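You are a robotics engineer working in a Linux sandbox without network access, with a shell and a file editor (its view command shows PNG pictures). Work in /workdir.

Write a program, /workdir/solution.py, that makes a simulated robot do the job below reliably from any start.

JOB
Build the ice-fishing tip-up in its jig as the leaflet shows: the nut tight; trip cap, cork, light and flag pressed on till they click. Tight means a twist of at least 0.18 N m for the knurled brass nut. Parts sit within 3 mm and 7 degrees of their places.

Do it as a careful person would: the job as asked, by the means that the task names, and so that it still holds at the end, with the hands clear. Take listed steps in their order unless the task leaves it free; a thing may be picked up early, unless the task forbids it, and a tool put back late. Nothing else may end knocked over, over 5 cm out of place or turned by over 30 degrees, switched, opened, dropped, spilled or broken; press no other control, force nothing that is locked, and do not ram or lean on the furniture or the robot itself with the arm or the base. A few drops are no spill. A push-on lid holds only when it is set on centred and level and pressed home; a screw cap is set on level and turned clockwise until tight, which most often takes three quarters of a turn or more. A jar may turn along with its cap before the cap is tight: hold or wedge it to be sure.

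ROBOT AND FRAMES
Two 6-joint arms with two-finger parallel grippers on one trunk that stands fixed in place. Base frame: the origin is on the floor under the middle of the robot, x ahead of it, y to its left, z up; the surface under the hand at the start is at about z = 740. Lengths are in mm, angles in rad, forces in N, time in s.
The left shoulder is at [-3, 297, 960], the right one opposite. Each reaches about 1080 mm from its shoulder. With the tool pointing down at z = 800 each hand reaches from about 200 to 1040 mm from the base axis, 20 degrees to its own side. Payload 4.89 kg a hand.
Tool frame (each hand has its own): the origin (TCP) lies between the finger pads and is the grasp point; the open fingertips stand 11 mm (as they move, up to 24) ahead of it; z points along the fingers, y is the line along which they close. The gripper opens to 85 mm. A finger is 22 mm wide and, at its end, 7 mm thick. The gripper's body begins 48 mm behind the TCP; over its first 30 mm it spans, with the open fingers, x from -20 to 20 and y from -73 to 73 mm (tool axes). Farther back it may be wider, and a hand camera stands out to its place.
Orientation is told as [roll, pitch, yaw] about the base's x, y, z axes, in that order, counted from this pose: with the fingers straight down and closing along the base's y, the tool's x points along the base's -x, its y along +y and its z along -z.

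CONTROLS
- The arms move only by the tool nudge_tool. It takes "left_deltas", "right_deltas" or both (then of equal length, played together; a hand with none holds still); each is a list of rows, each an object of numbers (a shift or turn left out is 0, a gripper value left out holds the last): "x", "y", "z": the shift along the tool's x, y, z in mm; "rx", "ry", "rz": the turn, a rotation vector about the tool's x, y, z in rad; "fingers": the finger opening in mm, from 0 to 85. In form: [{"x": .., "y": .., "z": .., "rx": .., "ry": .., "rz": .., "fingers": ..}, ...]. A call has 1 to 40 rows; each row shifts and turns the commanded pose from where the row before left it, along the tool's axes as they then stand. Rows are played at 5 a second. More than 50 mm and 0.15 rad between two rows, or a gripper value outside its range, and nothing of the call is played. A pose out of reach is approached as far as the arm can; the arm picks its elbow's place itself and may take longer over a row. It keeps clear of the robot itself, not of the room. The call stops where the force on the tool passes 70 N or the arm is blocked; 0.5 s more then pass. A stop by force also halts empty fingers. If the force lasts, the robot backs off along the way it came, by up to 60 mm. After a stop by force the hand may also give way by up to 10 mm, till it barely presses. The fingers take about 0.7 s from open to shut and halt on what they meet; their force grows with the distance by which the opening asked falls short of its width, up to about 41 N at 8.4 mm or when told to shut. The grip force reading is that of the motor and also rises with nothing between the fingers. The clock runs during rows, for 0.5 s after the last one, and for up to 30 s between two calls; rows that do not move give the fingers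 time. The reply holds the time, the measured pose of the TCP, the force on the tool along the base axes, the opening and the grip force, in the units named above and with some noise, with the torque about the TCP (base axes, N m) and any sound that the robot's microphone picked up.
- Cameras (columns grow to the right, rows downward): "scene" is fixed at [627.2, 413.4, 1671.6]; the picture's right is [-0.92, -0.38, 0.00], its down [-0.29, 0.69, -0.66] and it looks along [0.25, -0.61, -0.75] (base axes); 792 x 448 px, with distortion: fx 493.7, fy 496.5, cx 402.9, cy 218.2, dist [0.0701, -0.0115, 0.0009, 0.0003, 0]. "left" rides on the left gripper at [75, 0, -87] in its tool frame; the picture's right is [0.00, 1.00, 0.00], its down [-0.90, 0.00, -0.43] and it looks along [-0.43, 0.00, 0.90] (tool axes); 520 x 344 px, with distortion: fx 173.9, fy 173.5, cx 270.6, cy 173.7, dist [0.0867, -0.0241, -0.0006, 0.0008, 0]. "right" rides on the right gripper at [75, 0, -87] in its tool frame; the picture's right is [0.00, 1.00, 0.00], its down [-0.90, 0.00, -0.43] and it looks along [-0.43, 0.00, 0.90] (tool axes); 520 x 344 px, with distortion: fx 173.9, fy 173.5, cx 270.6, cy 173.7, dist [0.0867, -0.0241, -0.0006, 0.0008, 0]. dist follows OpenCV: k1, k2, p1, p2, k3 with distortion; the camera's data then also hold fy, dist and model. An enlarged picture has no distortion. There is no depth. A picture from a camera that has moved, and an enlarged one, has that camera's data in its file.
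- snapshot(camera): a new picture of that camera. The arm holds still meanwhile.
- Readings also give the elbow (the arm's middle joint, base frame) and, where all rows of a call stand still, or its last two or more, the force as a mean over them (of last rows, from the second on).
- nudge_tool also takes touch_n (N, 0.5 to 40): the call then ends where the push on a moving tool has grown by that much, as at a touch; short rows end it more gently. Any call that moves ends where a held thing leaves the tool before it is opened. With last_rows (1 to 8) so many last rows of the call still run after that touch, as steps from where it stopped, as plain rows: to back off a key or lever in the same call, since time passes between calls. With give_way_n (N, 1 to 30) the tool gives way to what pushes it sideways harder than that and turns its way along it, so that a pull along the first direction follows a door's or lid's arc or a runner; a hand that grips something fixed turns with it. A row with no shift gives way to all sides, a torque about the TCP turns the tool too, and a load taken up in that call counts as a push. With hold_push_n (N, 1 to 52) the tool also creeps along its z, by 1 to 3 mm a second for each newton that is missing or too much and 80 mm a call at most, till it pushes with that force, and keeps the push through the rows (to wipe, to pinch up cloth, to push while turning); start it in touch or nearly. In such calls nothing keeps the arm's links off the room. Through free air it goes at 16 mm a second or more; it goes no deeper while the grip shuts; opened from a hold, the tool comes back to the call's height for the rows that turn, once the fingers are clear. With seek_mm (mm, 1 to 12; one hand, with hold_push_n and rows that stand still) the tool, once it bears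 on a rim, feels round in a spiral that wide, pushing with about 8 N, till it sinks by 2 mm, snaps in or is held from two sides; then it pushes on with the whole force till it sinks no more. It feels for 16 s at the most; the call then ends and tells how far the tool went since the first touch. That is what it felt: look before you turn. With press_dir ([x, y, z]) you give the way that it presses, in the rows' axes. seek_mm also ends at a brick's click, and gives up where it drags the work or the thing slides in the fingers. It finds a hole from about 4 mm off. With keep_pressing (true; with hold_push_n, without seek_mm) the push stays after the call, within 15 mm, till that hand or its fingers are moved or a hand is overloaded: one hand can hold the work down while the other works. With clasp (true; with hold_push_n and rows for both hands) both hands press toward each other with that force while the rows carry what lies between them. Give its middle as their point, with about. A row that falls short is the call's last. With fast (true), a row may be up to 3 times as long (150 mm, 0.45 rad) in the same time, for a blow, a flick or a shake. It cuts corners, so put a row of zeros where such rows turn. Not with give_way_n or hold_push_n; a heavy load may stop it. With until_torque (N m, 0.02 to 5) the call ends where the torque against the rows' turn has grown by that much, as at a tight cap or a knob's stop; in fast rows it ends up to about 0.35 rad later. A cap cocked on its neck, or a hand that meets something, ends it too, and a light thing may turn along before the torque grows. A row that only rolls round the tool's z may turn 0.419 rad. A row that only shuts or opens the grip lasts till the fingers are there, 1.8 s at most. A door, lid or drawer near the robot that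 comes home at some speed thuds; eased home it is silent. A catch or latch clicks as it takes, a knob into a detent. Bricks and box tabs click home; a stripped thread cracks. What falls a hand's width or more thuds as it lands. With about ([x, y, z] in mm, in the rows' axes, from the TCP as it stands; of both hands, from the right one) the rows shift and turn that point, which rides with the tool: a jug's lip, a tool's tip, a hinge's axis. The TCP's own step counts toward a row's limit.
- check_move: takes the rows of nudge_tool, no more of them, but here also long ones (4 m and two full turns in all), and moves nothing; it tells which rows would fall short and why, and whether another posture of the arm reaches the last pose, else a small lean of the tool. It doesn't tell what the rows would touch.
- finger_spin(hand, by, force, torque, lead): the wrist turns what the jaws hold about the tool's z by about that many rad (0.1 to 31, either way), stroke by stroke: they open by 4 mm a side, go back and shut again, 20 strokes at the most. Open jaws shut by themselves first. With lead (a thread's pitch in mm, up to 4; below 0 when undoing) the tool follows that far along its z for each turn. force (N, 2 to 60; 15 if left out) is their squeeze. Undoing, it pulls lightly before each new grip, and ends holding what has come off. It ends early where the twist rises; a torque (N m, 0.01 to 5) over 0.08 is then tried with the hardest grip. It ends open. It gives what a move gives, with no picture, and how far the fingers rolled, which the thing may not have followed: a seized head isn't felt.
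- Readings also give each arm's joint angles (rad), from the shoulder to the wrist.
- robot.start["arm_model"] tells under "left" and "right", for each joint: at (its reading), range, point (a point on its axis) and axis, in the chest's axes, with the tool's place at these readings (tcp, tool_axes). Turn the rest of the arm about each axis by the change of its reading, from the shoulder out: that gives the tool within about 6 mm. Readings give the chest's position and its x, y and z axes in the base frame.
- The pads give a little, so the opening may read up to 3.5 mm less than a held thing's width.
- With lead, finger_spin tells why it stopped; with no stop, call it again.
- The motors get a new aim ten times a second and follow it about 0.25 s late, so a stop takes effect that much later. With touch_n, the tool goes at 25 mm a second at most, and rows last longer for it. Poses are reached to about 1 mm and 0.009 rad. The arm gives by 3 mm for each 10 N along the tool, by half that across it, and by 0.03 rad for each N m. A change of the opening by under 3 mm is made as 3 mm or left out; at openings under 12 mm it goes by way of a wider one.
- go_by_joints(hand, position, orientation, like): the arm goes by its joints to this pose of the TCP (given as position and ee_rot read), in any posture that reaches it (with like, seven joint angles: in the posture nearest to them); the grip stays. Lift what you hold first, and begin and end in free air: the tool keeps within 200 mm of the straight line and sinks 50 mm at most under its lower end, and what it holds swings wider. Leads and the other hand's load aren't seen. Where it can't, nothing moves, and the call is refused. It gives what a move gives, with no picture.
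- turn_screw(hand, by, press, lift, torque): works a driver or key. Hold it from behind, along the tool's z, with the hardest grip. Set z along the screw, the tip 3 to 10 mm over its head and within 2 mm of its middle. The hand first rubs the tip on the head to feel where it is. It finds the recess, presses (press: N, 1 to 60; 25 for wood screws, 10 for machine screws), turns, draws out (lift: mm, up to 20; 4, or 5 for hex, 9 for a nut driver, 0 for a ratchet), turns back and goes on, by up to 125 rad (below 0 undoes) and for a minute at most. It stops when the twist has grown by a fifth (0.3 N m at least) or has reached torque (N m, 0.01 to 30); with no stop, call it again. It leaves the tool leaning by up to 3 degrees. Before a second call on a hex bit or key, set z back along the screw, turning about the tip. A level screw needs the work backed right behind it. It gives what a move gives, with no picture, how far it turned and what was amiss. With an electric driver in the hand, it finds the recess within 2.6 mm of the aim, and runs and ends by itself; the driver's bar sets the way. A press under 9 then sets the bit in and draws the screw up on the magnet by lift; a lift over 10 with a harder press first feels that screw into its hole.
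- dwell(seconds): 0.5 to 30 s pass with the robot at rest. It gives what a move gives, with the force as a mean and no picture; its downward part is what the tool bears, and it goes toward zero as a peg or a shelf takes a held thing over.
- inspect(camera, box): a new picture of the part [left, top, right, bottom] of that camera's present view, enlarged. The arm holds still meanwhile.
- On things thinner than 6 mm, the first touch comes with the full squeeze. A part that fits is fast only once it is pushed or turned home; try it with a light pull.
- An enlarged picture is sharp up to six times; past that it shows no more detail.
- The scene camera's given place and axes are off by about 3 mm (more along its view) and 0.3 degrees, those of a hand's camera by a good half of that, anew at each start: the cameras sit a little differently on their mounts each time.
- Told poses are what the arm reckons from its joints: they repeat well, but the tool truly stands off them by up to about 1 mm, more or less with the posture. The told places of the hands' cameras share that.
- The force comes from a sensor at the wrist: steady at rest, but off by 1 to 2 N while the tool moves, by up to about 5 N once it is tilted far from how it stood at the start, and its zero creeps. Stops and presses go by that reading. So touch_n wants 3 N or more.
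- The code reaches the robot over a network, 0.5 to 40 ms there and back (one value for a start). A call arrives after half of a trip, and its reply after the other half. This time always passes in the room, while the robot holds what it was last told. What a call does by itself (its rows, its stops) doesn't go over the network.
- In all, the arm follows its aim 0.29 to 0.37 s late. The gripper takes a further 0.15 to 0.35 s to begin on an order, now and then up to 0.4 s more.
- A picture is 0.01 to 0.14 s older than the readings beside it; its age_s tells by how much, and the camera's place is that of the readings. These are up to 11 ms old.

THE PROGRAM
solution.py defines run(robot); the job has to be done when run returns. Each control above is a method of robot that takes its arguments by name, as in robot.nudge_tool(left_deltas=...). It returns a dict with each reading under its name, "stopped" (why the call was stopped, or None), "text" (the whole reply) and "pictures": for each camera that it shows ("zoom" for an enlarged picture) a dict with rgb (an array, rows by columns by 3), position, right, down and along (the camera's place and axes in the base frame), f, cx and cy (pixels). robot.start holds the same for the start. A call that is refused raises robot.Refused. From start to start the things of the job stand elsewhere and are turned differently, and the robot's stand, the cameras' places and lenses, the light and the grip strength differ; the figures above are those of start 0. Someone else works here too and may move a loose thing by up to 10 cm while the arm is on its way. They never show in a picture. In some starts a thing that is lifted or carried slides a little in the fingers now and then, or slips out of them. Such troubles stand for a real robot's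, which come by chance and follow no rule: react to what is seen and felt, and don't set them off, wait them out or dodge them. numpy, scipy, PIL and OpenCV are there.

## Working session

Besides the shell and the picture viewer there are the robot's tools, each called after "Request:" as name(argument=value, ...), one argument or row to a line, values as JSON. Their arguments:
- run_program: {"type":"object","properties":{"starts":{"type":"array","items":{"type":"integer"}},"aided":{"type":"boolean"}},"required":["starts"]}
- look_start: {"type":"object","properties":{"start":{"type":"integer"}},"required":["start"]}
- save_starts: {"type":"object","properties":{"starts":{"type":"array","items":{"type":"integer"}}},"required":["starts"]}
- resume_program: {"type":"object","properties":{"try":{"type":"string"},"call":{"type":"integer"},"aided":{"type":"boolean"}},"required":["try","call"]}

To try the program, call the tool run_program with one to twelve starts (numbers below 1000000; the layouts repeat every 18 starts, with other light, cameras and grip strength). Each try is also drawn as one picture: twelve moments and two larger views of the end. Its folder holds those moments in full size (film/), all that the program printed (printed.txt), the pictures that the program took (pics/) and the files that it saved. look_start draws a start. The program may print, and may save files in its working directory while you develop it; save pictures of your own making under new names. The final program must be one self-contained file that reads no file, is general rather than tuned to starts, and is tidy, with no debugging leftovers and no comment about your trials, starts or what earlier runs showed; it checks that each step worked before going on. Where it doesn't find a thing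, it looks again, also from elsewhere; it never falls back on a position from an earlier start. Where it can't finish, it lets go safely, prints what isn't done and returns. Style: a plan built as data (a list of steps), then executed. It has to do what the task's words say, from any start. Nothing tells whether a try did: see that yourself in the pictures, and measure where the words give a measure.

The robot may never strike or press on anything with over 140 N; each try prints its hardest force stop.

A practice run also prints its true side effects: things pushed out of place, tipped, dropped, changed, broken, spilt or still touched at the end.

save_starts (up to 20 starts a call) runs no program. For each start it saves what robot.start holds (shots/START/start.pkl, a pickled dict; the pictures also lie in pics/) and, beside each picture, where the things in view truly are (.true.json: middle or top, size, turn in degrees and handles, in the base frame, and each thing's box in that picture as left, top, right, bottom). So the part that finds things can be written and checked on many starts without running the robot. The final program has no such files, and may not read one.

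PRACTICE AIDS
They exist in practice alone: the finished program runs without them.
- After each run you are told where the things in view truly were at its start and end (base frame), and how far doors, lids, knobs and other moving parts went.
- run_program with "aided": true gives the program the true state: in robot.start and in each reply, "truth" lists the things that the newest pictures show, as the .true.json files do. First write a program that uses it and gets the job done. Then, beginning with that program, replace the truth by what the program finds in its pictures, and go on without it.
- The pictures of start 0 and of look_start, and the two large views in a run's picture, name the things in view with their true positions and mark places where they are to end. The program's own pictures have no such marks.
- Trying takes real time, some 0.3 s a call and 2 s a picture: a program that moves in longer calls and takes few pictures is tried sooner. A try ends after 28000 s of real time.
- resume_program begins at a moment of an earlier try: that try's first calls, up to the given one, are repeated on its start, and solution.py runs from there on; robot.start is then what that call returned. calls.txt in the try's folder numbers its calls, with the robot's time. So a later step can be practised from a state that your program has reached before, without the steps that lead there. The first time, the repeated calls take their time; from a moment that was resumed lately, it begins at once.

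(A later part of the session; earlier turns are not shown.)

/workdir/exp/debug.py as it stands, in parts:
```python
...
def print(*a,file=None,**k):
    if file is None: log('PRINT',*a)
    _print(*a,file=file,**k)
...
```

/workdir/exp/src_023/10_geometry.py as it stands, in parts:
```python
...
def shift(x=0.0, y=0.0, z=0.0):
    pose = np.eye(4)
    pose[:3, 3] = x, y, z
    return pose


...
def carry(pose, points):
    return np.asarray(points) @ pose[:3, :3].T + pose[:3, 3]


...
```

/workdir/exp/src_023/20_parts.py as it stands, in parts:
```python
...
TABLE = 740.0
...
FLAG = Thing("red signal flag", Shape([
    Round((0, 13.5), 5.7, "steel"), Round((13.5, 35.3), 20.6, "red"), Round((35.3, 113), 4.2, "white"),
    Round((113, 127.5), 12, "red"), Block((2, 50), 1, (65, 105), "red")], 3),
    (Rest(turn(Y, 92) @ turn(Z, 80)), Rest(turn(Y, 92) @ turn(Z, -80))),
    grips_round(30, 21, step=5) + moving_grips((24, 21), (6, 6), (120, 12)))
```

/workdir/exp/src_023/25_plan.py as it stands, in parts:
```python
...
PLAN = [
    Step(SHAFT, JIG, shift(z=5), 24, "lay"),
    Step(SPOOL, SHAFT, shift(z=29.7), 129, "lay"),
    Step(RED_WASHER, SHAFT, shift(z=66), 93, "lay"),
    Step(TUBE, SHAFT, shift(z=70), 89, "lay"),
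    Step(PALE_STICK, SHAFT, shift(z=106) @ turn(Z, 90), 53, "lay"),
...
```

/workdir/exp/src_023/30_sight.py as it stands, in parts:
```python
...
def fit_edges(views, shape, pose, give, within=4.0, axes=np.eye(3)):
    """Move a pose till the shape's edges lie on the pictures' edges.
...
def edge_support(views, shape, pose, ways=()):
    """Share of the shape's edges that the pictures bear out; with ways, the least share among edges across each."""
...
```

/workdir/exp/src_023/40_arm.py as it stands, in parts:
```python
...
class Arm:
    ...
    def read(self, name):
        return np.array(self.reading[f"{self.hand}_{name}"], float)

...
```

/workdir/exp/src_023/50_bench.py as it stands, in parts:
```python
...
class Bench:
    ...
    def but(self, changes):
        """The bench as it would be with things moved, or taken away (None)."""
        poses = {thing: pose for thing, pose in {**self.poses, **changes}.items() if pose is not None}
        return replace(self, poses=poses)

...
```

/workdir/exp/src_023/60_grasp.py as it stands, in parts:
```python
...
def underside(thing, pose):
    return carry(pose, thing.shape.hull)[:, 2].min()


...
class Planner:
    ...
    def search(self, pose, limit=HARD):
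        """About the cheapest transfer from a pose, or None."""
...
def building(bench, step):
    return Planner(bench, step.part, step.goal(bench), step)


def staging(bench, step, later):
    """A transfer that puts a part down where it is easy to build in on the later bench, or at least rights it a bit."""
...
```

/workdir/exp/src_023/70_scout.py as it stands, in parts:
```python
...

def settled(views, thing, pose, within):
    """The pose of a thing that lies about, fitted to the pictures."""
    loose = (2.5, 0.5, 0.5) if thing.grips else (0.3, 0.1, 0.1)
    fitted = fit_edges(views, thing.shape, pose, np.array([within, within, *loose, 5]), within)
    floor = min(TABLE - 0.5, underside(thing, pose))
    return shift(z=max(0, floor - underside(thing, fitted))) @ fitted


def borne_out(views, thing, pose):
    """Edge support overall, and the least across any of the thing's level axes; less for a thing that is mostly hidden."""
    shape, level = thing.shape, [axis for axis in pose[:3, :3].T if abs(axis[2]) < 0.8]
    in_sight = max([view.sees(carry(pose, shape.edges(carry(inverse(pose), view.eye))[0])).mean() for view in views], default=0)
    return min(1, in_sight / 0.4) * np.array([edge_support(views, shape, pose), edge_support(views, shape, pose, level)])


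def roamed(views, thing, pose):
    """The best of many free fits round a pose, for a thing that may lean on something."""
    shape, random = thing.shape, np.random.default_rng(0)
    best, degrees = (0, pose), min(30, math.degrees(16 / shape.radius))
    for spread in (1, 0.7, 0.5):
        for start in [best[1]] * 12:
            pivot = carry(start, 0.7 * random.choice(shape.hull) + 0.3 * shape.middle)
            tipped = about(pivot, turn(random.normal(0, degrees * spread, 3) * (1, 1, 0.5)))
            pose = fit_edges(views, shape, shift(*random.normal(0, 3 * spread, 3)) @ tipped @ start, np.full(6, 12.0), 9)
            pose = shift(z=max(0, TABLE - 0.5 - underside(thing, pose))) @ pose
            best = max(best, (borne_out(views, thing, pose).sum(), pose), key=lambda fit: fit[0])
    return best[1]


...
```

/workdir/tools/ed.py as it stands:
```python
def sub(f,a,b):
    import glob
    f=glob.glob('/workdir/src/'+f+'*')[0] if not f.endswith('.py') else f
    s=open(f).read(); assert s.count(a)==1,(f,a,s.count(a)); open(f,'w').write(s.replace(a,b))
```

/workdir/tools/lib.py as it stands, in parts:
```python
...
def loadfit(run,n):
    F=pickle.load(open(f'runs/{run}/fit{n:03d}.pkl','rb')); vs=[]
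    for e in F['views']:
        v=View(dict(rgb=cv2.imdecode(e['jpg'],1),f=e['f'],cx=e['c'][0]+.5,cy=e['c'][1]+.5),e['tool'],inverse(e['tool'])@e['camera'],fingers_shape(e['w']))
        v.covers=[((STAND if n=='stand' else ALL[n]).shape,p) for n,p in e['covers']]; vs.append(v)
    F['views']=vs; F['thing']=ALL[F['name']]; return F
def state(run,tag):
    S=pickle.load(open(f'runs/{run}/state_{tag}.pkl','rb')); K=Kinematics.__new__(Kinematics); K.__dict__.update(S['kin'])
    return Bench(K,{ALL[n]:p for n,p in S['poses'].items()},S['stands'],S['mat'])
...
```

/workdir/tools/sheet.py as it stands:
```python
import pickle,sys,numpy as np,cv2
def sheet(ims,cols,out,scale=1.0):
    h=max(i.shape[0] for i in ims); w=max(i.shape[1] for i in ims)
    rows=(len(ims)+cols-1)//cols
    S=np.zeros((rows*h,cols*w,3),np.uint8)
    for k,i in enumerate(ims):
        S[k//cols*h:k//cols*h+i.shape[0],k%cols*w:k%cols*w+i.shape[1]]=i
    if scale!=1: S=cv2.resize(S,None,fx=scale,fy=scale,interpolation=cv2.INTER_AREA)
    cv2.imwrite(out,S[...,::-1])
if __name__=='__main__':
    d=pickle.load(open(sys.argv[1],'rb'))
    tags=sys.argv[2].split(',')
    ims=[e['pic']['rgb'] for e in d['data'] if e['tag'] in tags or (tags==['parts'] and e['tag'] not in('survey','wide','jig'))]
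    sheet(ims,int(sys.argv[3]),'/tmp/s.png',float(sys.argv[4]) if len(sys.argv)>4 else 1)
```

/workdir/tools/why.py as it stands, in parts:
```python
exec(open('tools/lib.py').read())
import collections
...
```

```bash
cd /workdir && cat src/30_sight.py
```

```text
# ---------------------------------------------------------------------------
# Sight: match the shapes to pictures, first by colour and then by edges.
# ---------------------------------------------------------------------------

# Colours from lit to shaded: log lightness, log red / green and log green / blue, less those of the mat.
SWATCHES = {
    "mat": [(0.15, 0.02, -0.02), (-0.6, -0.05, 0.06)],
    "black": [(-0.25, 0.21, -0.17), (-1.1, 0.2, -0.1), (-2.2, 0.15, 0.15), (-1.5, 0.55, 0.1)],
    "brass": [(0.38, 0.31, 0.05), (-0.1, 0.42, 0.5), (-0.7, 0.53, 1.4)],
    "green": [(0.1, -0.25, 0.3), (-0.1, -0.6, 0.42), (-0.5, -1.0, 0.65), (-1.3, -0.5, 0.8)],
    "orange": [(0.3, 0.55, 0.03), (0.0, 0.85, 0.05), (-0.5, 0.88, 0.65), (-0.8, 0.93, 1.4)],
    "pale": [(0.48, 0.3, 0.0), (0.2, 0.37, 0.06), (-0.3, 0.4, 0.22)],
    "paper": [(0.65, 0.23, -0.13), (0.15, 0.29, -0.06), (-0.5, 0.33, 0.03), (-1.2, 0.42, 0.2)],
    "red": [(0.08, 0.8, -0.13), (-0.25, 1.25, -0.06), (-0.85, 1.65, 0.22)],
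    "steel": [(0.55, 0.2, -0.17), (0.0, 0.22, -0.15), (-0.4, 0.42, 0.15)],
    "umber": [(0.1, 0.42, 0.02), (-0.8, 0.58, 0.34), (-1.3, 0.68, 0.65)],
    "white": [(0.65, 0.23, -0.13), (0.15, 0.25, -0.08), (-0.3, 0.27, -0.03)],
    "wood": [(0.25, 0.57, 0.03), (-0.2, 0.72, 0.29), (-0.6, 0.82, 0.65), (-1.0, 0.9, 1.3)],
}
SWATCH_SPREAD = np.array([0.3, 0.13, 0.13], np.float32)
COLOURS = list(SWATCHES)


def bilinear(image, uv):
    return cv2.remap(image, uv.astype(np.float32), None, cv2.INTER_LINEAR, borderMode=cv2.BORDER_REPLICATE)


@lru_cache(maxsize=None)
def likeness_table():
    """How much each tint of a 64-step cube is like each colour, from 0 to 1."""
    cube = np.stack(np.meshgrid(*[np.arange(64, dtype=np.float32)] * 3, indexing="ij"), axis=-1).reshape(-1, 3)
    tints = (cube * (0.06, 0.05, 0.05) + (-2.5, -1.3, -0.9)) / SWATCH_SPREAD
    slack = 1 + 0.8 * np.clip(-0.5 - tints[:, 0] * SWATCH_SPREAD[0], 0, 1.5)
    table = []
    for colour, swatches in SWATCHES.items():
        nodes = np.array(swatches) / SWATCH_SPREAD
        squares = [((tints - a - np.outer(np.clip((tints - a) @ (b - a) / ((b - a) @ (b - a)), 0, 1), b - a)) ** 2).sum(axis=1)
                   for a, b in zip(nodes, nodes[1:])]
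        table.append(1 / (1 + (np.minimum.reduce(squares) / (1 if colour == "mat" else slack ** 2)) ** 2))
    table = np.array(table, np.float32)
    table[1:] *= 1 - table[0]
    return table


class View:
    """One undistorted picture from the hand; covers are (shape, pose) pairs that may stand in front."""

    def __init__(self, picture, tool, mount, fingers):
        self.rgb, self.focal = picture["rgb"], picture["f"]
        self.centre = np.array([picture["cx"], picture["cy"]]) - 0.5
        self.size = np.array(self.rgb.shape[1::-1])
        self.tool, self.camera = tool, tool @ mount
        self.fingers, self.covers = (fingers, tool), []

    @property
    def eye(self):
        return self.camera[:3, 3]

    def local(self, points):
        return (points - self.eye) @ self.camera[:3, :3]

    def project(self, points):
        local = self.local(points)
        return local[..., :2] / np.maximum(local[..., 2:], 1.0) * self.focal + self.centre

    def inside(self, uv, border=1):
        return ((uv >= border) & (uv <= self.size - 1 - border)).all(axis=-1)

    def sees(self, points, border=1):
        seen = self.inside(self.project(points), border)
        for shape, pose in [self.fingers] + self.covers:
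            back = inverse(pose)
            seen[seen] = ~shape.hides(carry(back, points[seen]), carry(back, self.eye))
        return seen

    @cached_property
    def smooth(self):
        """A picture in which equal contrasts count alike in light and shade."""
        return cv2.GaussianBlur(np.log(self.rgb.astype(np.float32) + 40), (0, 0), 1.0)

    @cached_property
    def tints(self):
        """Each pixel's place in the likeness table; the mat serves as the grey card."""
        red, green, blue = cv2.split(np.log(cv2.GaussianBlur(self.rgb, (0, 0), 0.7).astype(np.float32) + 12))
        tint = np.dstack([(red + green + blue) / 3, red - green, green - blue])
        greenish = tint[((tint > (4.0, -0.4, 0.05)) & (tint < (5.4, -0.08, 0.4))).all(axis=2)]
        mat = (4.93, -0.19, 0.18)
        if len(greenish) > 0.04 * red.size:
            mat = np.percentile(greenish[::7, 0], 70), *np.median(greenish[::7, 1:], axis=0)
        cell = np.clip(np.rint((tint - mat - (-2.5, -1.3, -0.9)) / (0.06, 0.05, 0.05)), 0, 63).astype(np.int32)
        return cell @ np.array([4096, 64, 1], np.int32)

    def likeness(self, colour):
        return likeness_table()[COLOURS.index(colour)][self.tints]

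    def accounted_for(self):
        """Pixels that show the fingers or a known thing."""
        masks = {}
        for shape, pose in [self.fingers] + self.covers:
            for solid in shape.solids:
                corners = carry(pose @ solid.pose, solid.hull())
                if (self.local(corners)[:, 2] > 10).any():
                    outline = cv2.convexHull(np.clip(self.project(corners), -2e4, 2e4).astype(np.int32))
                    colour = None if solid is STAND_SHEET else solid.colour
                    mask = masks.setdefault(colour, np.zeros(self.rgb.shape[:2], np.uint8))
                    cv2.fillConvexPoly(mask, outline, 1)
        return np.logical_or.reduce([(cv2.dilate(mask, np.ones((5, 5))) > 0) & (colour is None or self.likeness(colour) > 0.2)
                                     for colour, mask in masks.items()])

    def evidence(self, colours):
        """For each colour and pixel, from -1 (something else) to 1 (that colour), with a rim of zeros."""
        known = self.accounted_for()
        maps = np.array([np.where(known, 0, 2 * self.likeness(colour) - 1) for colour in colours], np.float32)
        return np.pad(maps, ((0, 0), (1, 1), (1, 1)))


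class Template:
    """Coloured points on the skin of a thing in a given pose, for trying at many places."""

    DIRECTIONS = np.array([Z] + [carry(turn(Z, a) @ turn(Y, slant), Z) for slant in (20, 42, 66) for a in range(0, 360, 30)])

    def __init__(self, shape, pose, count=300):
        points, normals, _ = shape.skin
        paint = np.full(len(points), "", "U8")
        for solid, local in zip(shape.solids, shape.local):
            paint[solid.distance(carry(local, points)) < 0.2] = solid.colour or ""
        shown = np.array([np.clip(normals @ d - 0.15, 0, 0.7) * ~shape.hides(points + 0.3 * normals, 1e4 * d)
                          for d in self.DIRECTIONS @ pose[:3, :3]], np.float32)
        keep = np.random.default_rng(0).permutation(np.flatnonzero((paint != "") & (shown.mean(axis=0) > 0.03)))
        self.colours, which, sizes = np.unique(paint[keep], return_inverse=True, return_counts=True)
        rank = np.cumsum(np.eye(len(sizes))[which], axis=0)[np.arange(len(which)), which]
        order = np.argsort(rank / np.sqrt(sizes[which]))[:count]
        self.points, self.shown, self.which = carry(pose, points[keep[order]]), shown[:, keep[order]], which[order]
        self.middle = carry(pose, shape.middle)
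        tops = np.flatnonzero((self.shown[0] > 0.5) & (self.which == np.argmax(sizes)))
        crowding = (np.linalg.norm(self.points[tops, None] - self.points[tops], axis=2) < 3 * shape.step).sum(axis=1)
        self.anchor = tops[np.argmax(crowding)]

    def score(self, sights, places, count=None):
        """Summed evidence, and the weight of the points that tell anything, for places (x, y, yaw in rad)."""
        points, which = self.points[:count].T.astype(np.float32), self.which[:count]
        feet = np.column_stack([places[:, :2], np.full(len(places), TABLE)])
        turns = Rotation.from_rotvec(np.outer(places[:, 2], Z)).as_matrix().reshape(-1, 3, 3)
        total, weight = np.zeros((2, len(places)))
        for view, evidence in sights:
            slack = view.focal * np.linalg.norm(points, axis=0).max() / np.maximum(view.local(feet)[:, 2:], 50)
            near = np.flatnonzero(view.inside(view.project(feet), -slack))
            for some in np.array_split(near, 1 + len(near) * len(which) // 200_000):
                axes = (view.camera[:3, :3].T @ turns[some]).astype(np.float32)
                local = axes @ points + view.local(feet[some]).astype(np.float32)[:, :, None]
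                towards = np.einsum("mi,mij->mj", view.eye - feet[some] - self.middle, turns[some])
                shown = self.shown[np.argmax(towards @ self.DIRECTIONS.T, axis=1), :count] / len(which)
                depth = np.maximum(local[:, 2], 1) / view.focal
                u, v = (np.clip(local[:, i] / depth + view.centre[i] + 1.5, 0, view.size[i] + 1).astype(int) for i in (0, 1))
                values = evidence[which, v, u]
                total[some] += (shown * values).sum(axis=1)
                weight[some] += (shown * (values != 0)).sum(axis=1)
        return total, weight


def colour_matches(views, thing, rest, area, count=4):
    """Distinct poses in an area (a convex outline) at which the thing's colours fit best."""
    template, step = Template(thing.shape, thing.laid(rest)), thing.shape.step
    sights = [(view, view.evidence(template.colours)) for view in views]
    anchor = template.points[template.anchor]
    seeds = grid_in(area, step, TABLE + anchor[2])
    lit = np.zeros(len(seeds), bool)
    for view, evidence in sights:
        u, v = np.clip(view.project(seeds) + 1.5, 0, view.size + 1).astype(int).T
        lit |= evidence[template.which[template.anchor], v, u] > 0
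    yaws = np.radians(spaced(0, rest.period, min(15, math.degrees(step / thing.shape.radius))))
    if not lit.any():
        return []
    places = np.vstack([np.column_stack([seeds[lit, :2] - carry(turn(Z, math.degrees(yaw)), anchor)[:2], np.full(lit.sum(), yaw)])
                        for yaw in yaws])
    for points, kept in ((20, 12000), (70, 3000), (None, 3000)):
        total, weight = template.score(sights, places, points)
        places = places[np.argsort(-total / np.sqrt(weight + 0.2))[:kept]]
    matches = []
    while len(places) and len(matches) < count:
        x, y, yaw = places[0]
        matches.append(shift(x, y, TABLE) @ turn(Z, math.degrees(yaw)) @ thing.laid(rest))
        turned = np.abs(np.sin((places[:, 2] - yaw) * 180 / max(rest.period, 1))) > 0.2
        places = places[turned | (np.hypot(places[:, 0] - x, places[:, 1] - y) > max(12, 0.2 * thing.shape.radius))]
    return matches


def colour_support(views, shape, pose):
    """From -1 to 1: how well the pictures show the shape's colours at that pose; little in sight counts little."""
    foot = shift(*carry(pose, shape.middle)[:2], TABLE)
    template = Template(shape, inverse(foot) @ pose)
    total, weight = template.score([(v, v.evidence(template.colours)) for v in views], np.array([[*foot[:2, 3], 0]]))
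    return float(total[0] / (weight[0] + 0.06))


def mat_outline(views, centre, radius):
    """Convex outline of the work mat, as far as it lies within a radius."""
    cells = np.stack(np.meshgrid(*[np.arange(c - radius, c + radius, 8.0) for c in centre[:2]], [TABLE]), axis=-1)[:, :, 0]
    votes = np.zeros(cells.shape[:2], np.float32)
    for view in views:
        uv = view.project(cells)
        votes += view.inside(uv) * (bilinear(view.likeness("mat"), uv) > 0.7)
    green = (votes > 0) & (np.linalg.norm(cells[..., :2] - centre[:2], axis=2) < radius)
    _, labels = cv2.connectedComponents(cv2.morphologyEx(green.astype(np.uint8), cv2.MORPH_OPEN, np.ones((5, 5))))
    largest = labels == 1 + np.argmax(np.bincount(labels.ravel(), minlength=2)[1:])
    return outline_of(cells[largest]) if largest.any() else None


def edge_matches(view, shape, pose, reach):
    """For the shape's edges: points, picture normals, distances (mm) to the picture's edges, strengths."""
    points, tangents = shape.edges(carry(inverse(pose), view.eye))
    points, tangents = carry(pose, points), tangents @ pose[:3, :3].T
    seen = view.sees(points, 3)
    points, tangents = points[seen], tangents[seen]
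    if len(points) < 5:
        return None
    uv = view.project(points)
    along = unit(view.project(points + 0.1 * tangents) - uv)
    normals = along[:, ::-1] * (1, -1)
    scale = view.local(points)[:, 2] / view.focal
    span = max(2.0, reach / np.median(scale))
    pitch = max(0.5, span / 24)
    offsets = np.arange(-round(span / pitch) - 2, round(span / pitch) + 3) * pitch
    lines = uv[:, None] + offsets[:, None] * normals[:, None]
    profile = sum(bilinear(view.smooth, lines + k * along[:, None]) for k in (-1.5, 0, 1.5)) / 3
    slope = np.linalg.norm(profile[:, 2:] - profile[:, :-2], axis=2) / min(2 * pitch, 3)
    left, middle, right = slope[:, :-2], slope[:, 1:-1], slope[:, 2:]
    offsets = offsets[2:-2]
    merit = np.where((middle >= left) & (middle > right), np.sqrt(middle), 0) * np.exp(-(offsets / span) ** 2)
    at = np.arange(len(points)), merit.argmax(axis=1)
    bend = np.minimum(left[at] - 2 * middle[at] + right[at], -1e-9)
    found = offsets[at[1]] + pitch * np.clip((left[at] - right[at]) / (2 * bend), -0.5, 0.5)
    strength = np.where(merit[at] > 0, np.clip((middle[at] - 0.012) / 0.06, 0, 1), 0)
    return points, normals, found * scale, strength, span * np.median(scale)


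def edge_gradients(view, points, normals):
    """Direction (base frame) in which moving each point moves it along its picture normal."""
    local = view.local(points)
    return np.column_stack([normals, -(normals * local[:, :2]).sum(axis=1) / local[:, 2]]) @ view.camera[:3, :3].T


def twisted(pose, point, twist):
    return shift(*twist[:3]) @ about(point, turn(np.degrees(twist[3:6]))) @ pose


def robust_step(rows, gaps, trust, reach, stiffness, moved):
    """Least squares that lets go of stray matches and keeps near the first guess."""
    step = np.zeros(len(moved))
    for tolerance in (1.0, 0.6, 0.4, 0.3):
        weight = trust / (1 + ((gaps - rows @ step) / (tolerance * reach)) ** 2) ** 2
        step = np.linalg.solve(rows.T @ (rows * weight[:, None]) + stiffness, rows.T @ (gaps * weight) - stiffness @ moved)
    return step


def fit_edges(views, shape, pose, give, within=4.0, axes=np.eye(3)):
    """Move a pose till the shape's edges lie on the pictures' edges.

    give tells how far it may plausibly be off along (mm) and about (degrees) the three axes.
    """
    both = np.kron(np.eye(2), axes)
    stiffness = both @ np.diag(1 / np.r_[give[:3], np.radians(give[3:])] ** 2) @ both.T
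    moved = np.zeros(6)
    for reach in np.geomspace(within, 0.6, 2 + round(2.8 * math.log(within / 0.6))):
        middle = carry(pose, shape.middle)
        matches = [(v, m) for v in views if (m := edge_matches(v, shape, pose, reach))]
        if not matches:
            break
        rows, gaps, trust, spans = [], [], [], []
        for view, (points, normals, gap, strength, span) in matches:
            gradient = edge_gradients(view, points, normals)
            rows.append(np.hstack([gradient, np.cross(points - middle, gradient)]))
            gaps.append(gap)
            trust.append(strength / (0.5 + 0.5 * span) ** 2)
            spans.append(np.full(len(gap), span))
        rows, gaps, trust, spans = (np.concatenate(a) for a in (rows, gaps, trust, spans))
        step = robust_step(rows, gaps, trust, spans, stiffness, moved)
        moved += step
        pose = twisted(pose, middle, step)
    return pose


def edge_support(views, shape, pose, ways=()):
    """Share of the shape's edges that the pictures bear out; with ways, the least share among edges across each."""
    matches = [(view, match) for view in views if (match := edge_matches(view, shape, pose, 1.0))]
    if not matches:
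        return 0.0
    hits = np.concatenate([strength * (np.abs(gap) < 0.5 * span) for _, (_, _, gap, strength, span) in matches])
    gradients = np.vstack([unit(edge_gradients(view, *match[:2])) for view, match in matches])
    weights = [np.ones(len(hits))] + [(gradients @ way) ** 4 for way in ways]
    return float(min((hits @ weight + 0.5) / (weight.sum() + 1) for weight in weights))


def seen_shift(view, shape, pose, other):
    """How far (mm) the shape's edges move in the picture between two poses."""
    points = shape.edges(carry(inverse(pose), view.eye))[0]
    before, after = carry(pose, points), carry(other, points)
    moves = (view.project(after) - view.project(before)) * view.local(before)[:, 2:] / view.focal
    return math.sqrt((moves ** 2).sum(axis=1) @ view.sees(before) / max(1, view.sees(before).sum()))


def fit_mount(views, shape, pose, mount):
    """Fit a standing thing's pose together with the camera's place on the tool; views need several wrist turns."""
    stiffness = np.diag(1 / np.r_[10, 10, 0.3, np.radians([0.05, 0.05, 3]), 2, 2, 2, np.radians([0.25] * 3)] ** 2)
    moved = np.zeros(12)
    for reach in (5, 4, 3, 3, 2, 2, 1.5, 1.5, 1, 1, 0.7, 0.7):
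        middle = carry(pose, shape.middle)
        rows, gaps, trust = [], [], []
        for view in views:
            view.camera = view.tool @ mount
            if match := edge_matches(view, shape, pose, reach):
                points, normals, gap, strength, _ = match
                gradient = edge_gradients(view, points, normals)
                own = -gradient @ view.camera[:3, :3]
                rows.append(np.hstack([gradient, np.cross(points - middle, gradient), own, np.cross(view.local(points), own)]))
                gaps.append(gap)
                trust.append(strength)
        rows, gaps, trust = (np.concatenate(a) for a in (rows, gaps, trust))
        step = robust_step(rows, gaps, trust, reach, stiffness, moved)
        moved += step
        pose, mount = twisted(pose, middle, step), mount @ shift(*step[6:9]) @ turn(np.degrees(step[9:]))
    return pose, mount
```

```bash
cd /workdir && python - <<'E'
import cv2,numpy as np
ims=[cv2.imread(f'runs/025_start108/fit{n:03d}.jpg') for n in (67,68,75)]
w=max(i.shape[1] for i in ims)
cv2.imwrite('/tmp/v.jpg',np.vstack([np.pad(i,((0,0),(0,w-i.shape[1]),(0,0))) for i in ims]))
E
```

```text
(no output)
```

View /tmp/v.jpg

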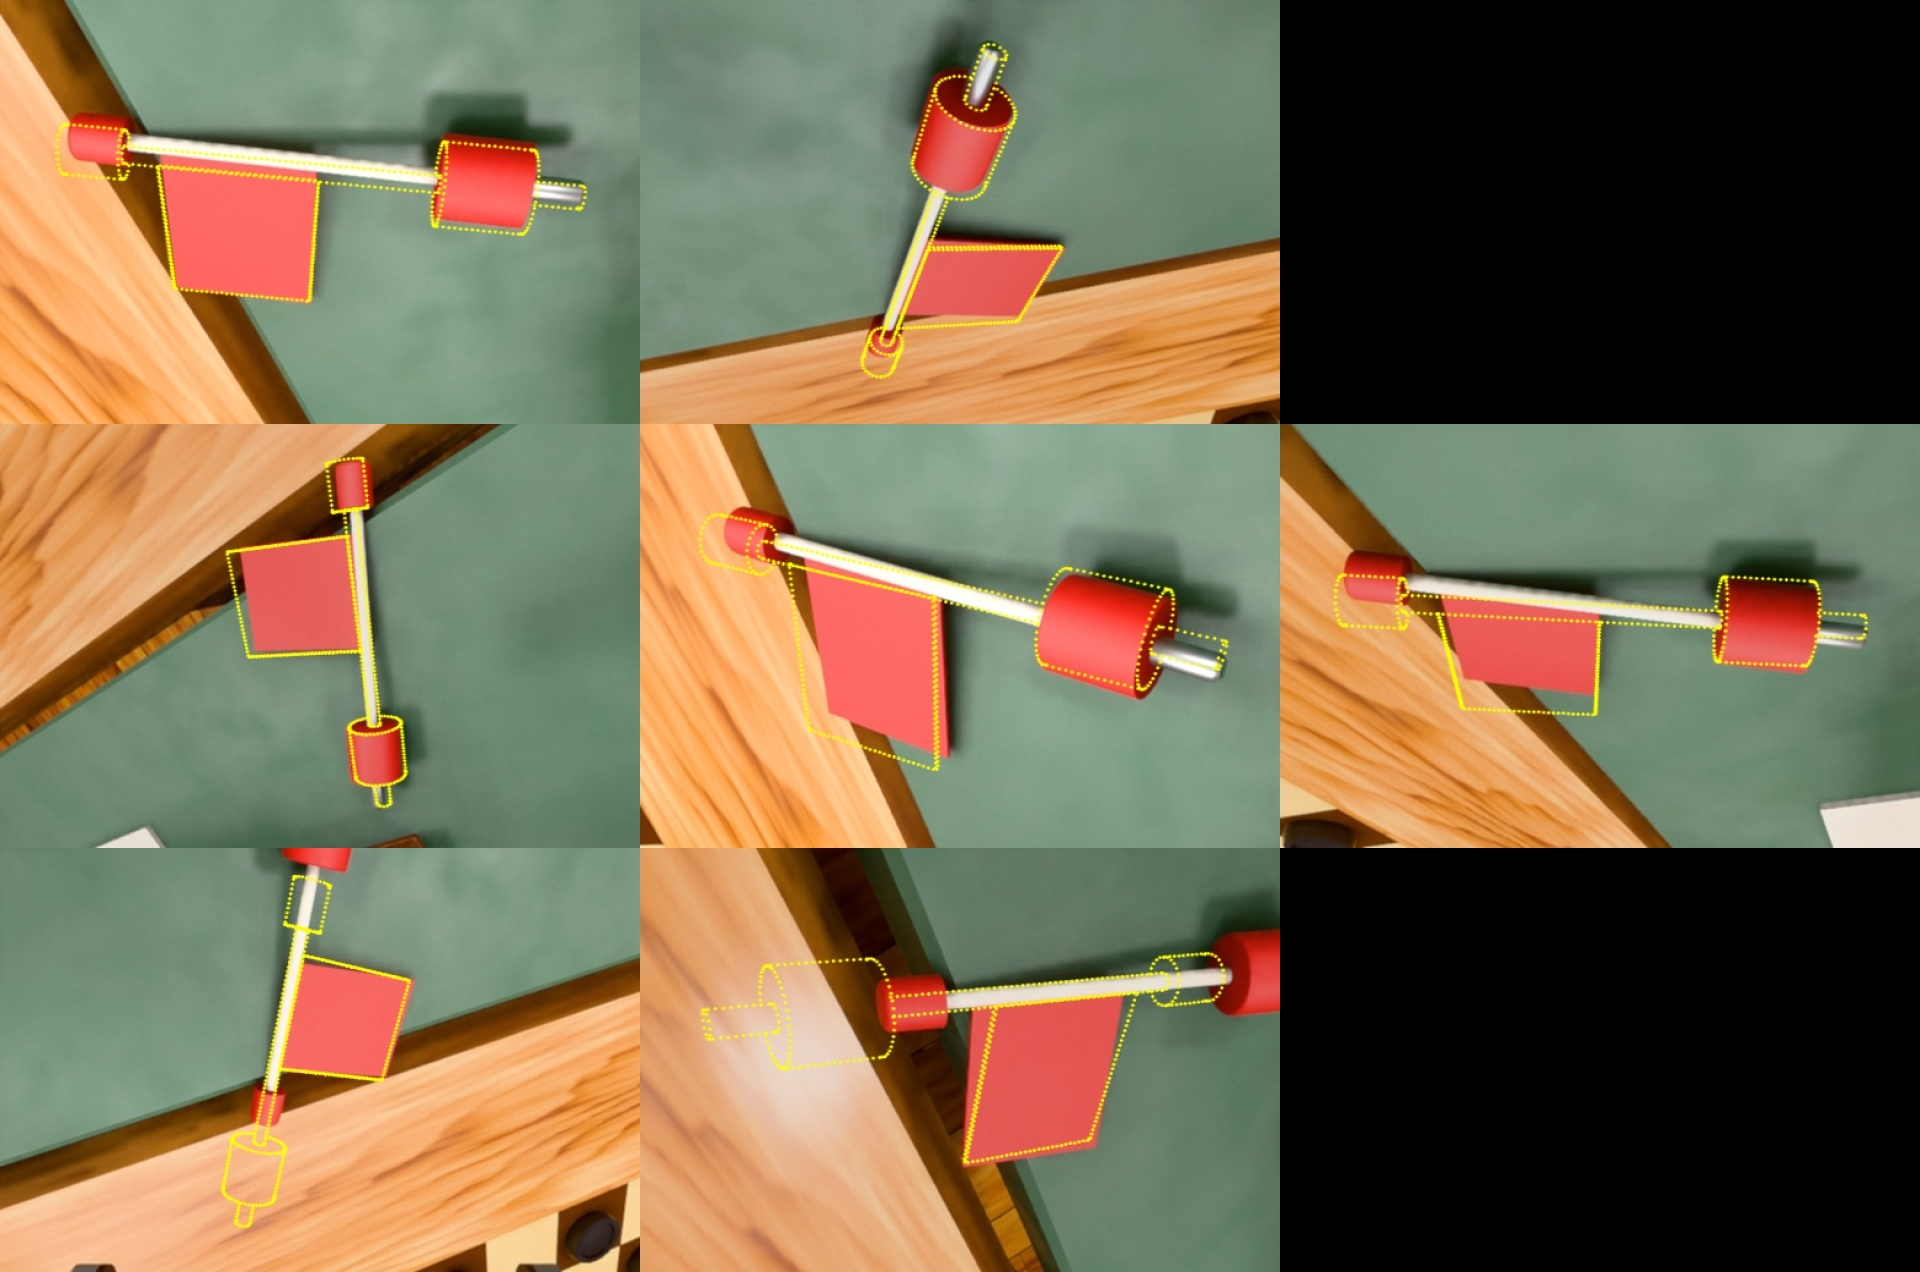

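```bash
cd /workdir && cat > /tmp/c2.py <<'E'
exec(open('tools/lib.py').read())
for n in (67,68,69,70):
    F=loadfit('025_start108',n); v=F['views']; t=F['thing']
    for give in ((5,5,2.5,.5,.5,5),(5,5,4,4,4,5),(12,)*6):
        P=fit_edges(v,t.shape,F['pose'],np.array(give),5)
        print(n,len(v),give,'under %.1f'%underside(t,P),'start %.1f'%underside(t,F['pose']),'edge %.2f'%edge_support(v,t.shape,P),carry(P,t.shape.middle),P[2,:3])
E
python /tmp/c2.py; grep -h "confirm flag" runs/018_start0/log.txt runs/02[0-4]_start*/log.txt 2>/dev/null | cut -c1-200 | head -20
```

```text
67 2 (5, 5, 2.5, 0.5, 0.5, 5) under 735.8 start 739.5 edge 0.64 [ 884.76 -724.71  743.73] [-0.17  0.98 -0.05]
67 2 (5, 5, 4, 4, 4, 5) under 732.9 start 739.5 edge 0.81 [ 885.57 -725.24  743.82] [-0.07  0.99 -0.1 ]
67 2 (12, 12, 12, 12, 12, 12) under 732.8 start 739.5 edge 0.82 [ 885.58 -725.25  743.79] [-0.07  0.99 -0.1 ]
68 4 (5, 5, 2.5, 0.5, 0.5, 5) under 735.1 start 739.5 edge 0.59 [ 884.79 -724.72  743.51] [-0.17  0.98 -0.07]
68 4 (5, 5, 4, 4, 4, 5) under 733.1 start 739.5 edge 0.78 [ 885.33 -724.99  744.46] [-0.07  0.99 -0.11]
68 4 (12, 12, 12, 12, 12, 12) under 733.1 start 739.5 edge 0.78 [ 885.33 -724.99  744.47] [-0.07  0.99 -0.11]
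69 2 (5, 5, 2.5, 0.5, 0.5, 5) under 735.9 start 739.5 edge 0.73 [ 884.7  -724.29  744.35] [-0.16  0.98 -0.07]
69 2 (5, 5, 4, 4, 4, 5) under 734.9 start 739.5 edge 0.82 [ 885.29 -724.38  745.22] [-0.08  0.99 -0.09]
69 2 (12, 12, 12, 12, 12, 12) under 734.8 start 739.5 edge 0.82 [ 885.32 -724.39  745.2 ] [-0.07  0.99 -0.09]
70 2 (5, 5, 2.5, 0.5, 0.5, 5) under 736.3 start 739.5 edge 0.76 [ 884.59 -724.4   744.52] [-0.15  0.99 -0.07]
70 2 (5, 5, 4, 4, 4, 5) under 734.9 start 739.5 edge 0.83 [ 885.13 -724.54  745.15] [-0.08  0.99 -0.09]
70 2 (12, 12, 12, 12, 12, 12) under 734.5 start 739.5 edge 0.84 [ 885.21 -724.62  744.95] [-0.07  0.99 -0.09]
FIT 70 confirm flag moved [-1.   0.1  0.3] [ 0.4 -0.1  0.1] edge 0.22/0.15 at [ 892.9 -657.9  754.3] err [-1.1  0.1  1.4] 
FIT 1 confirm flag moved [-0.4  0.7  0. ] [-0.4 -0.9 -0. ] edge 0.88/0.83 at [ 873.  -316.7  756.7] err [-1.2  0.  -0.7] 
FIT 1 confirm flag moved [ 0.  -0.7 -0.8] [ 7.7 -0.2 -0.1] edge 0.78/0.66 at [ 757.  -407.3  752.5] err [ 0.3 -0.9  0.7] n1 score 0.61 up [-0.   1.  -0.1]
FIT 76 confirm flag moved [-1.8  0.2 -2.4] [ 3.9 -0.4 -0.7] edge 0.16/0.09 at [ 760.  -580.5  753.1] err [  4.6 -15.7  -2. ] n1 score 0.13 up [-0.2  1.  -0.1]
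FIT 77 confirm flag moved [-0.5 -0.  -0.1] [-0.4 -0.4 -0.1] edge 0.82/0.65 at [ 751.9 -560.1  751.9] err [-0.7 -0.2 -0.8] n2 score 0.82 up [-0.1  1.  -0. ]
FIT 81 confirm flag moved [ 5.5 -6.3  0. ] [-0.4 -0.5 -0. ] edge 0.94/0.83 at [ 756.6 -567.   752.1] err [-0.2  0.2 -0.5] n1 score 0.80 up [-0.1  1.  -0.1]
FIT 1 confirm flag moved [-0.1 -0.2  0.8] [ 0.4 -0.1 -0.1] edge 0.72/0.45 at [ 798.2 -378.5  753.2] err [ 0.1 -0.6  1. ] n1 score 0.72 up [-0.1  1.  -0. ]
FIT 92 confirm flag moved [ 0.9 -0.6 -0.2] [-0.5 -0.5 -0.2] edge 0.81/0.73 at [ 795.8 -424.7  753.2] err [0.4 0.1 0. ] n1 score 0.81 up [-0.2  1.  -0. ]
FIT 74 confirm flag moved [-0.6 -0.1 -0.1] [-0.6  0.  -0. ] edge 0.83/0.63 at [ 838.8 -429.5  752.6] err [-0.7  0.7 -0.4] n1 score 0.83 up [-0.2  1.  -0. ]
FIT 78 confirm flag moved [-0.8  0.7 -0.1] [-0.  -0.   0.1] edge 0.04/0.03 at [ 771.4 -263.6  740.7] err [ 69.3 -92.9  50.7] n1 score 0.04 up [-0.2  0.2  1. ]
FIT 79 confirm flag moved [-0.3  0.2  0.1] [-0.4  0.4 -0.3] edge 0.88/0.87 at [ 718.2 -207.   752.4] err [-0.4  0.3 -0.3] n2 score 0.88 up [-0.1  1.  -0. ]
```

```bash
cd /workdir && python - <<'E'
exec(open('tools/ed.py').read())
sub('70','''def settled(views, thing, pose, within):
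    """The pose of a thing that lies about, fitted to the pictures."""
    loose = (2.5, 0.5, 0.5) if thing.grips else (0.3, 0.1, 0.1)
    fitted = fit_edges(views, thing.shape, pose, np.array([within, within, *loose, 5]), within)
    floor = min(TABLE - 0.5, underside(thing, pose))
    return shift(z=max(0, floor - underside(thing, fitted))) @ fitted
''','''def grounded(views, thing, pose, floor=TABLE - 0.5):
    """The pose lifted out of the table, unless the pictures show a long part to hang over its edge."""
    sunk = max(0, floor - underside(thing, pose))
    lifted = shift(z=sunk) @ pose
    may_hang = sunk > 2 and thing.grips and thing.shape.radius > 50
    return pose if may_hang and edge_support(views, thing.shape, pose) > edge_support(views, thing.shape, lifted) + 0.2 else lifted


def settled(views, thing, pose, within):
    """The pose of a thing that lies about, fitted to the pictures."""
    loose = (2.5, 0.5, 0.5) if thing.grips else (0.3, 0.1, 0.1)
    fitted = fit_edges(views, thing.shape, pose, np.array([within, within, *loose, 5]), within)
    return grounded(views, thing, fitted, min(TABLE - 0.5, underside(thing, pose)))
''')
sub('70','''            pose = shift(z=max(0, TABLE - 0.5 - underside(thing, pose))) @ pose
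''','''            pose = grounded(views, thing, pose)
''')
E
cat > /tmp/c2.py <<'E'
exec(open('tools/lib.py').read())
for n in (67,68,69,70):
    F=loadfit('025_start108',n); v=F['views']; t=F['thing']
    P=settled(v,t,F['pose'],5); t0=time.time(); Q=roamed(v,t,P)
    for R in (P,Q): print(n,len(v),'under %.1f'%underside(t,R),borne_out(v,t,R),carry(R,t.shape.middle),R[2,:3],time.time()-t0)
B=state('025_start108','build11').but({FLAG:Q}); st=PLAN[11]
tr=building(B,st).search(Q); print(tr and tr.cost); tr=staging(B,st,B); print(tr and tr.cost)
E
python /tmp/c2.py; grep -h -E "PRINT|NOT FOUND|anew|press_on_top|leant" runs/025_start10[0-79]/log.txt | cut -c1-200; grep -h "confirm" runs/025_start10[0-79]/log.txt | sed -E 's/FIT [0-9]+ confirm ([a-z]+) .*score ([0-9.]+).*/\1 \2/' | sort | awk '{a[$1]=a[$1]" "$2} END{for(k in a) print k, a[k]}' | cut -c1-150
```

```text
67 2 under 735.8 [0.64 0.64] [ 884.76 -724.71  743.73] [-0.17  0.98 -0.05] 5.058689594268799
67 2 under 732.8 [0.82 0.7 ] [ 885.58 -725.25  743.8 ] [-0.07  0.99 -0.1 ] 5.080580234527588
68 4 under 735.1 [0.59 0.51] [ 884.79 -724.72  743.51] [-0.17  0.98 -0.07] 10.174944400787354
68 4 under 733.1 [0.78 0.67] [ 885.33 -724.99  744.46] [-0.07  0.99 -0.11] 10.220390319824219
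69 2 under 735.9 [0.73 0.73] [ 884.7  -724.29  744.35] [-0.16  0.98 -0.07] 5.36456298828125
69 2 under 734.8 [0.83 0.83] [ 885.32 -724.39  745.18] [-0.08  0.99 -0.09] 5.39323353767395
70 2 under 736.3 [0.76 0.76] [ 884.59 -724.4   744.52] [-0.15  0.99 -0.07] 5.37982439994812
70 2 under 734.6 [0.84 0.84] [ 885.2  -724.61  744.98] [-0.07  0.99 -0.09] 5.403609752655029
5.477283441858635
0.7902433478734934
PRINT Setback: there is no free way for the arm.
FIT 20 seat washer moved [0. 0. 0.] [-0. -0.  0.] edge 0.14/0.12 at [ 890.7 -235.7  811.1]  NOT FOUND
> press_on_top  [1401s]
PRINT The tip-up is built.
PRINT The tip-up is built.
PRINT The tip-up is built.
PRINT Setback: the orange flag stick has turned in the fingers.
FIT 32 seat stick moved [0. 0. 0.] [-0. -0. -0.] edge 0.11/0.09 at [ 890.5 -235.3  850.9]  NOT FOUND
> press_on_top  [1249s]
PRINT The tip-up is built.
PRINT The tip-up is built.
PRINT The tip-up is built.
PRINT Setback: the line spool has moved.
PRINT The tip-up is built.
> press_on_top  [1112s]
PRINT The tip-up is built.
PRINT The tip-up is built.
light  0.59 0.66 0.71 0.73 0.74 0.76 0.77 0.78 0.78 0.79 0.80 0.80 0.81 0.81 0.81 0.82 0.85
flag  0.12 0.55 0.64 0.66 0.70 0.72 0.77 0.78 0.80 0.80 0.84 0.84 0.85 0.85 0.86 0.92
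cap  0.61 0.79 0.85 0.85 0.86 0.88 0.91 0.91 0.91 0.92
washer  0.77 0.77 0.78 0.85 0.87 0.88 0.91 0.91 0.92 0.93 0.94 0.95 0.95 0.95 0.98 0.98 0.98 0.98 1.00
shaft  0.67 0.71 0.72 0.72 0.75 0.77 0.79 0.84 0.86
nut  0.00 0.70 0.72 0.73 0.83 0.84 0.84 0.86 0.90 0.91 0.92 0.92 0.96
cork  0.15 0.75 0.80 0.81 0.84 0.85 0.87 0.88 0.88 0.88 0.88 0.89 0.89 0.90 0.94
spool  0.00 0.68 0.73 0.76 0.78 0.79 0.81 0.82 0.83 0.86 0.87
tube  0.84 0.88 0.91 0.93 0.95 0.98 0.98 0.99 1.00
stick  0.16 0.55 0.57 0.60 0.62 0.64 0.74 0.74 0.76 0.79 0.79 0.80 0.82 0.84 0.85 0.87 0.87 0.87 0.87 0.88 0.89 0.92
```

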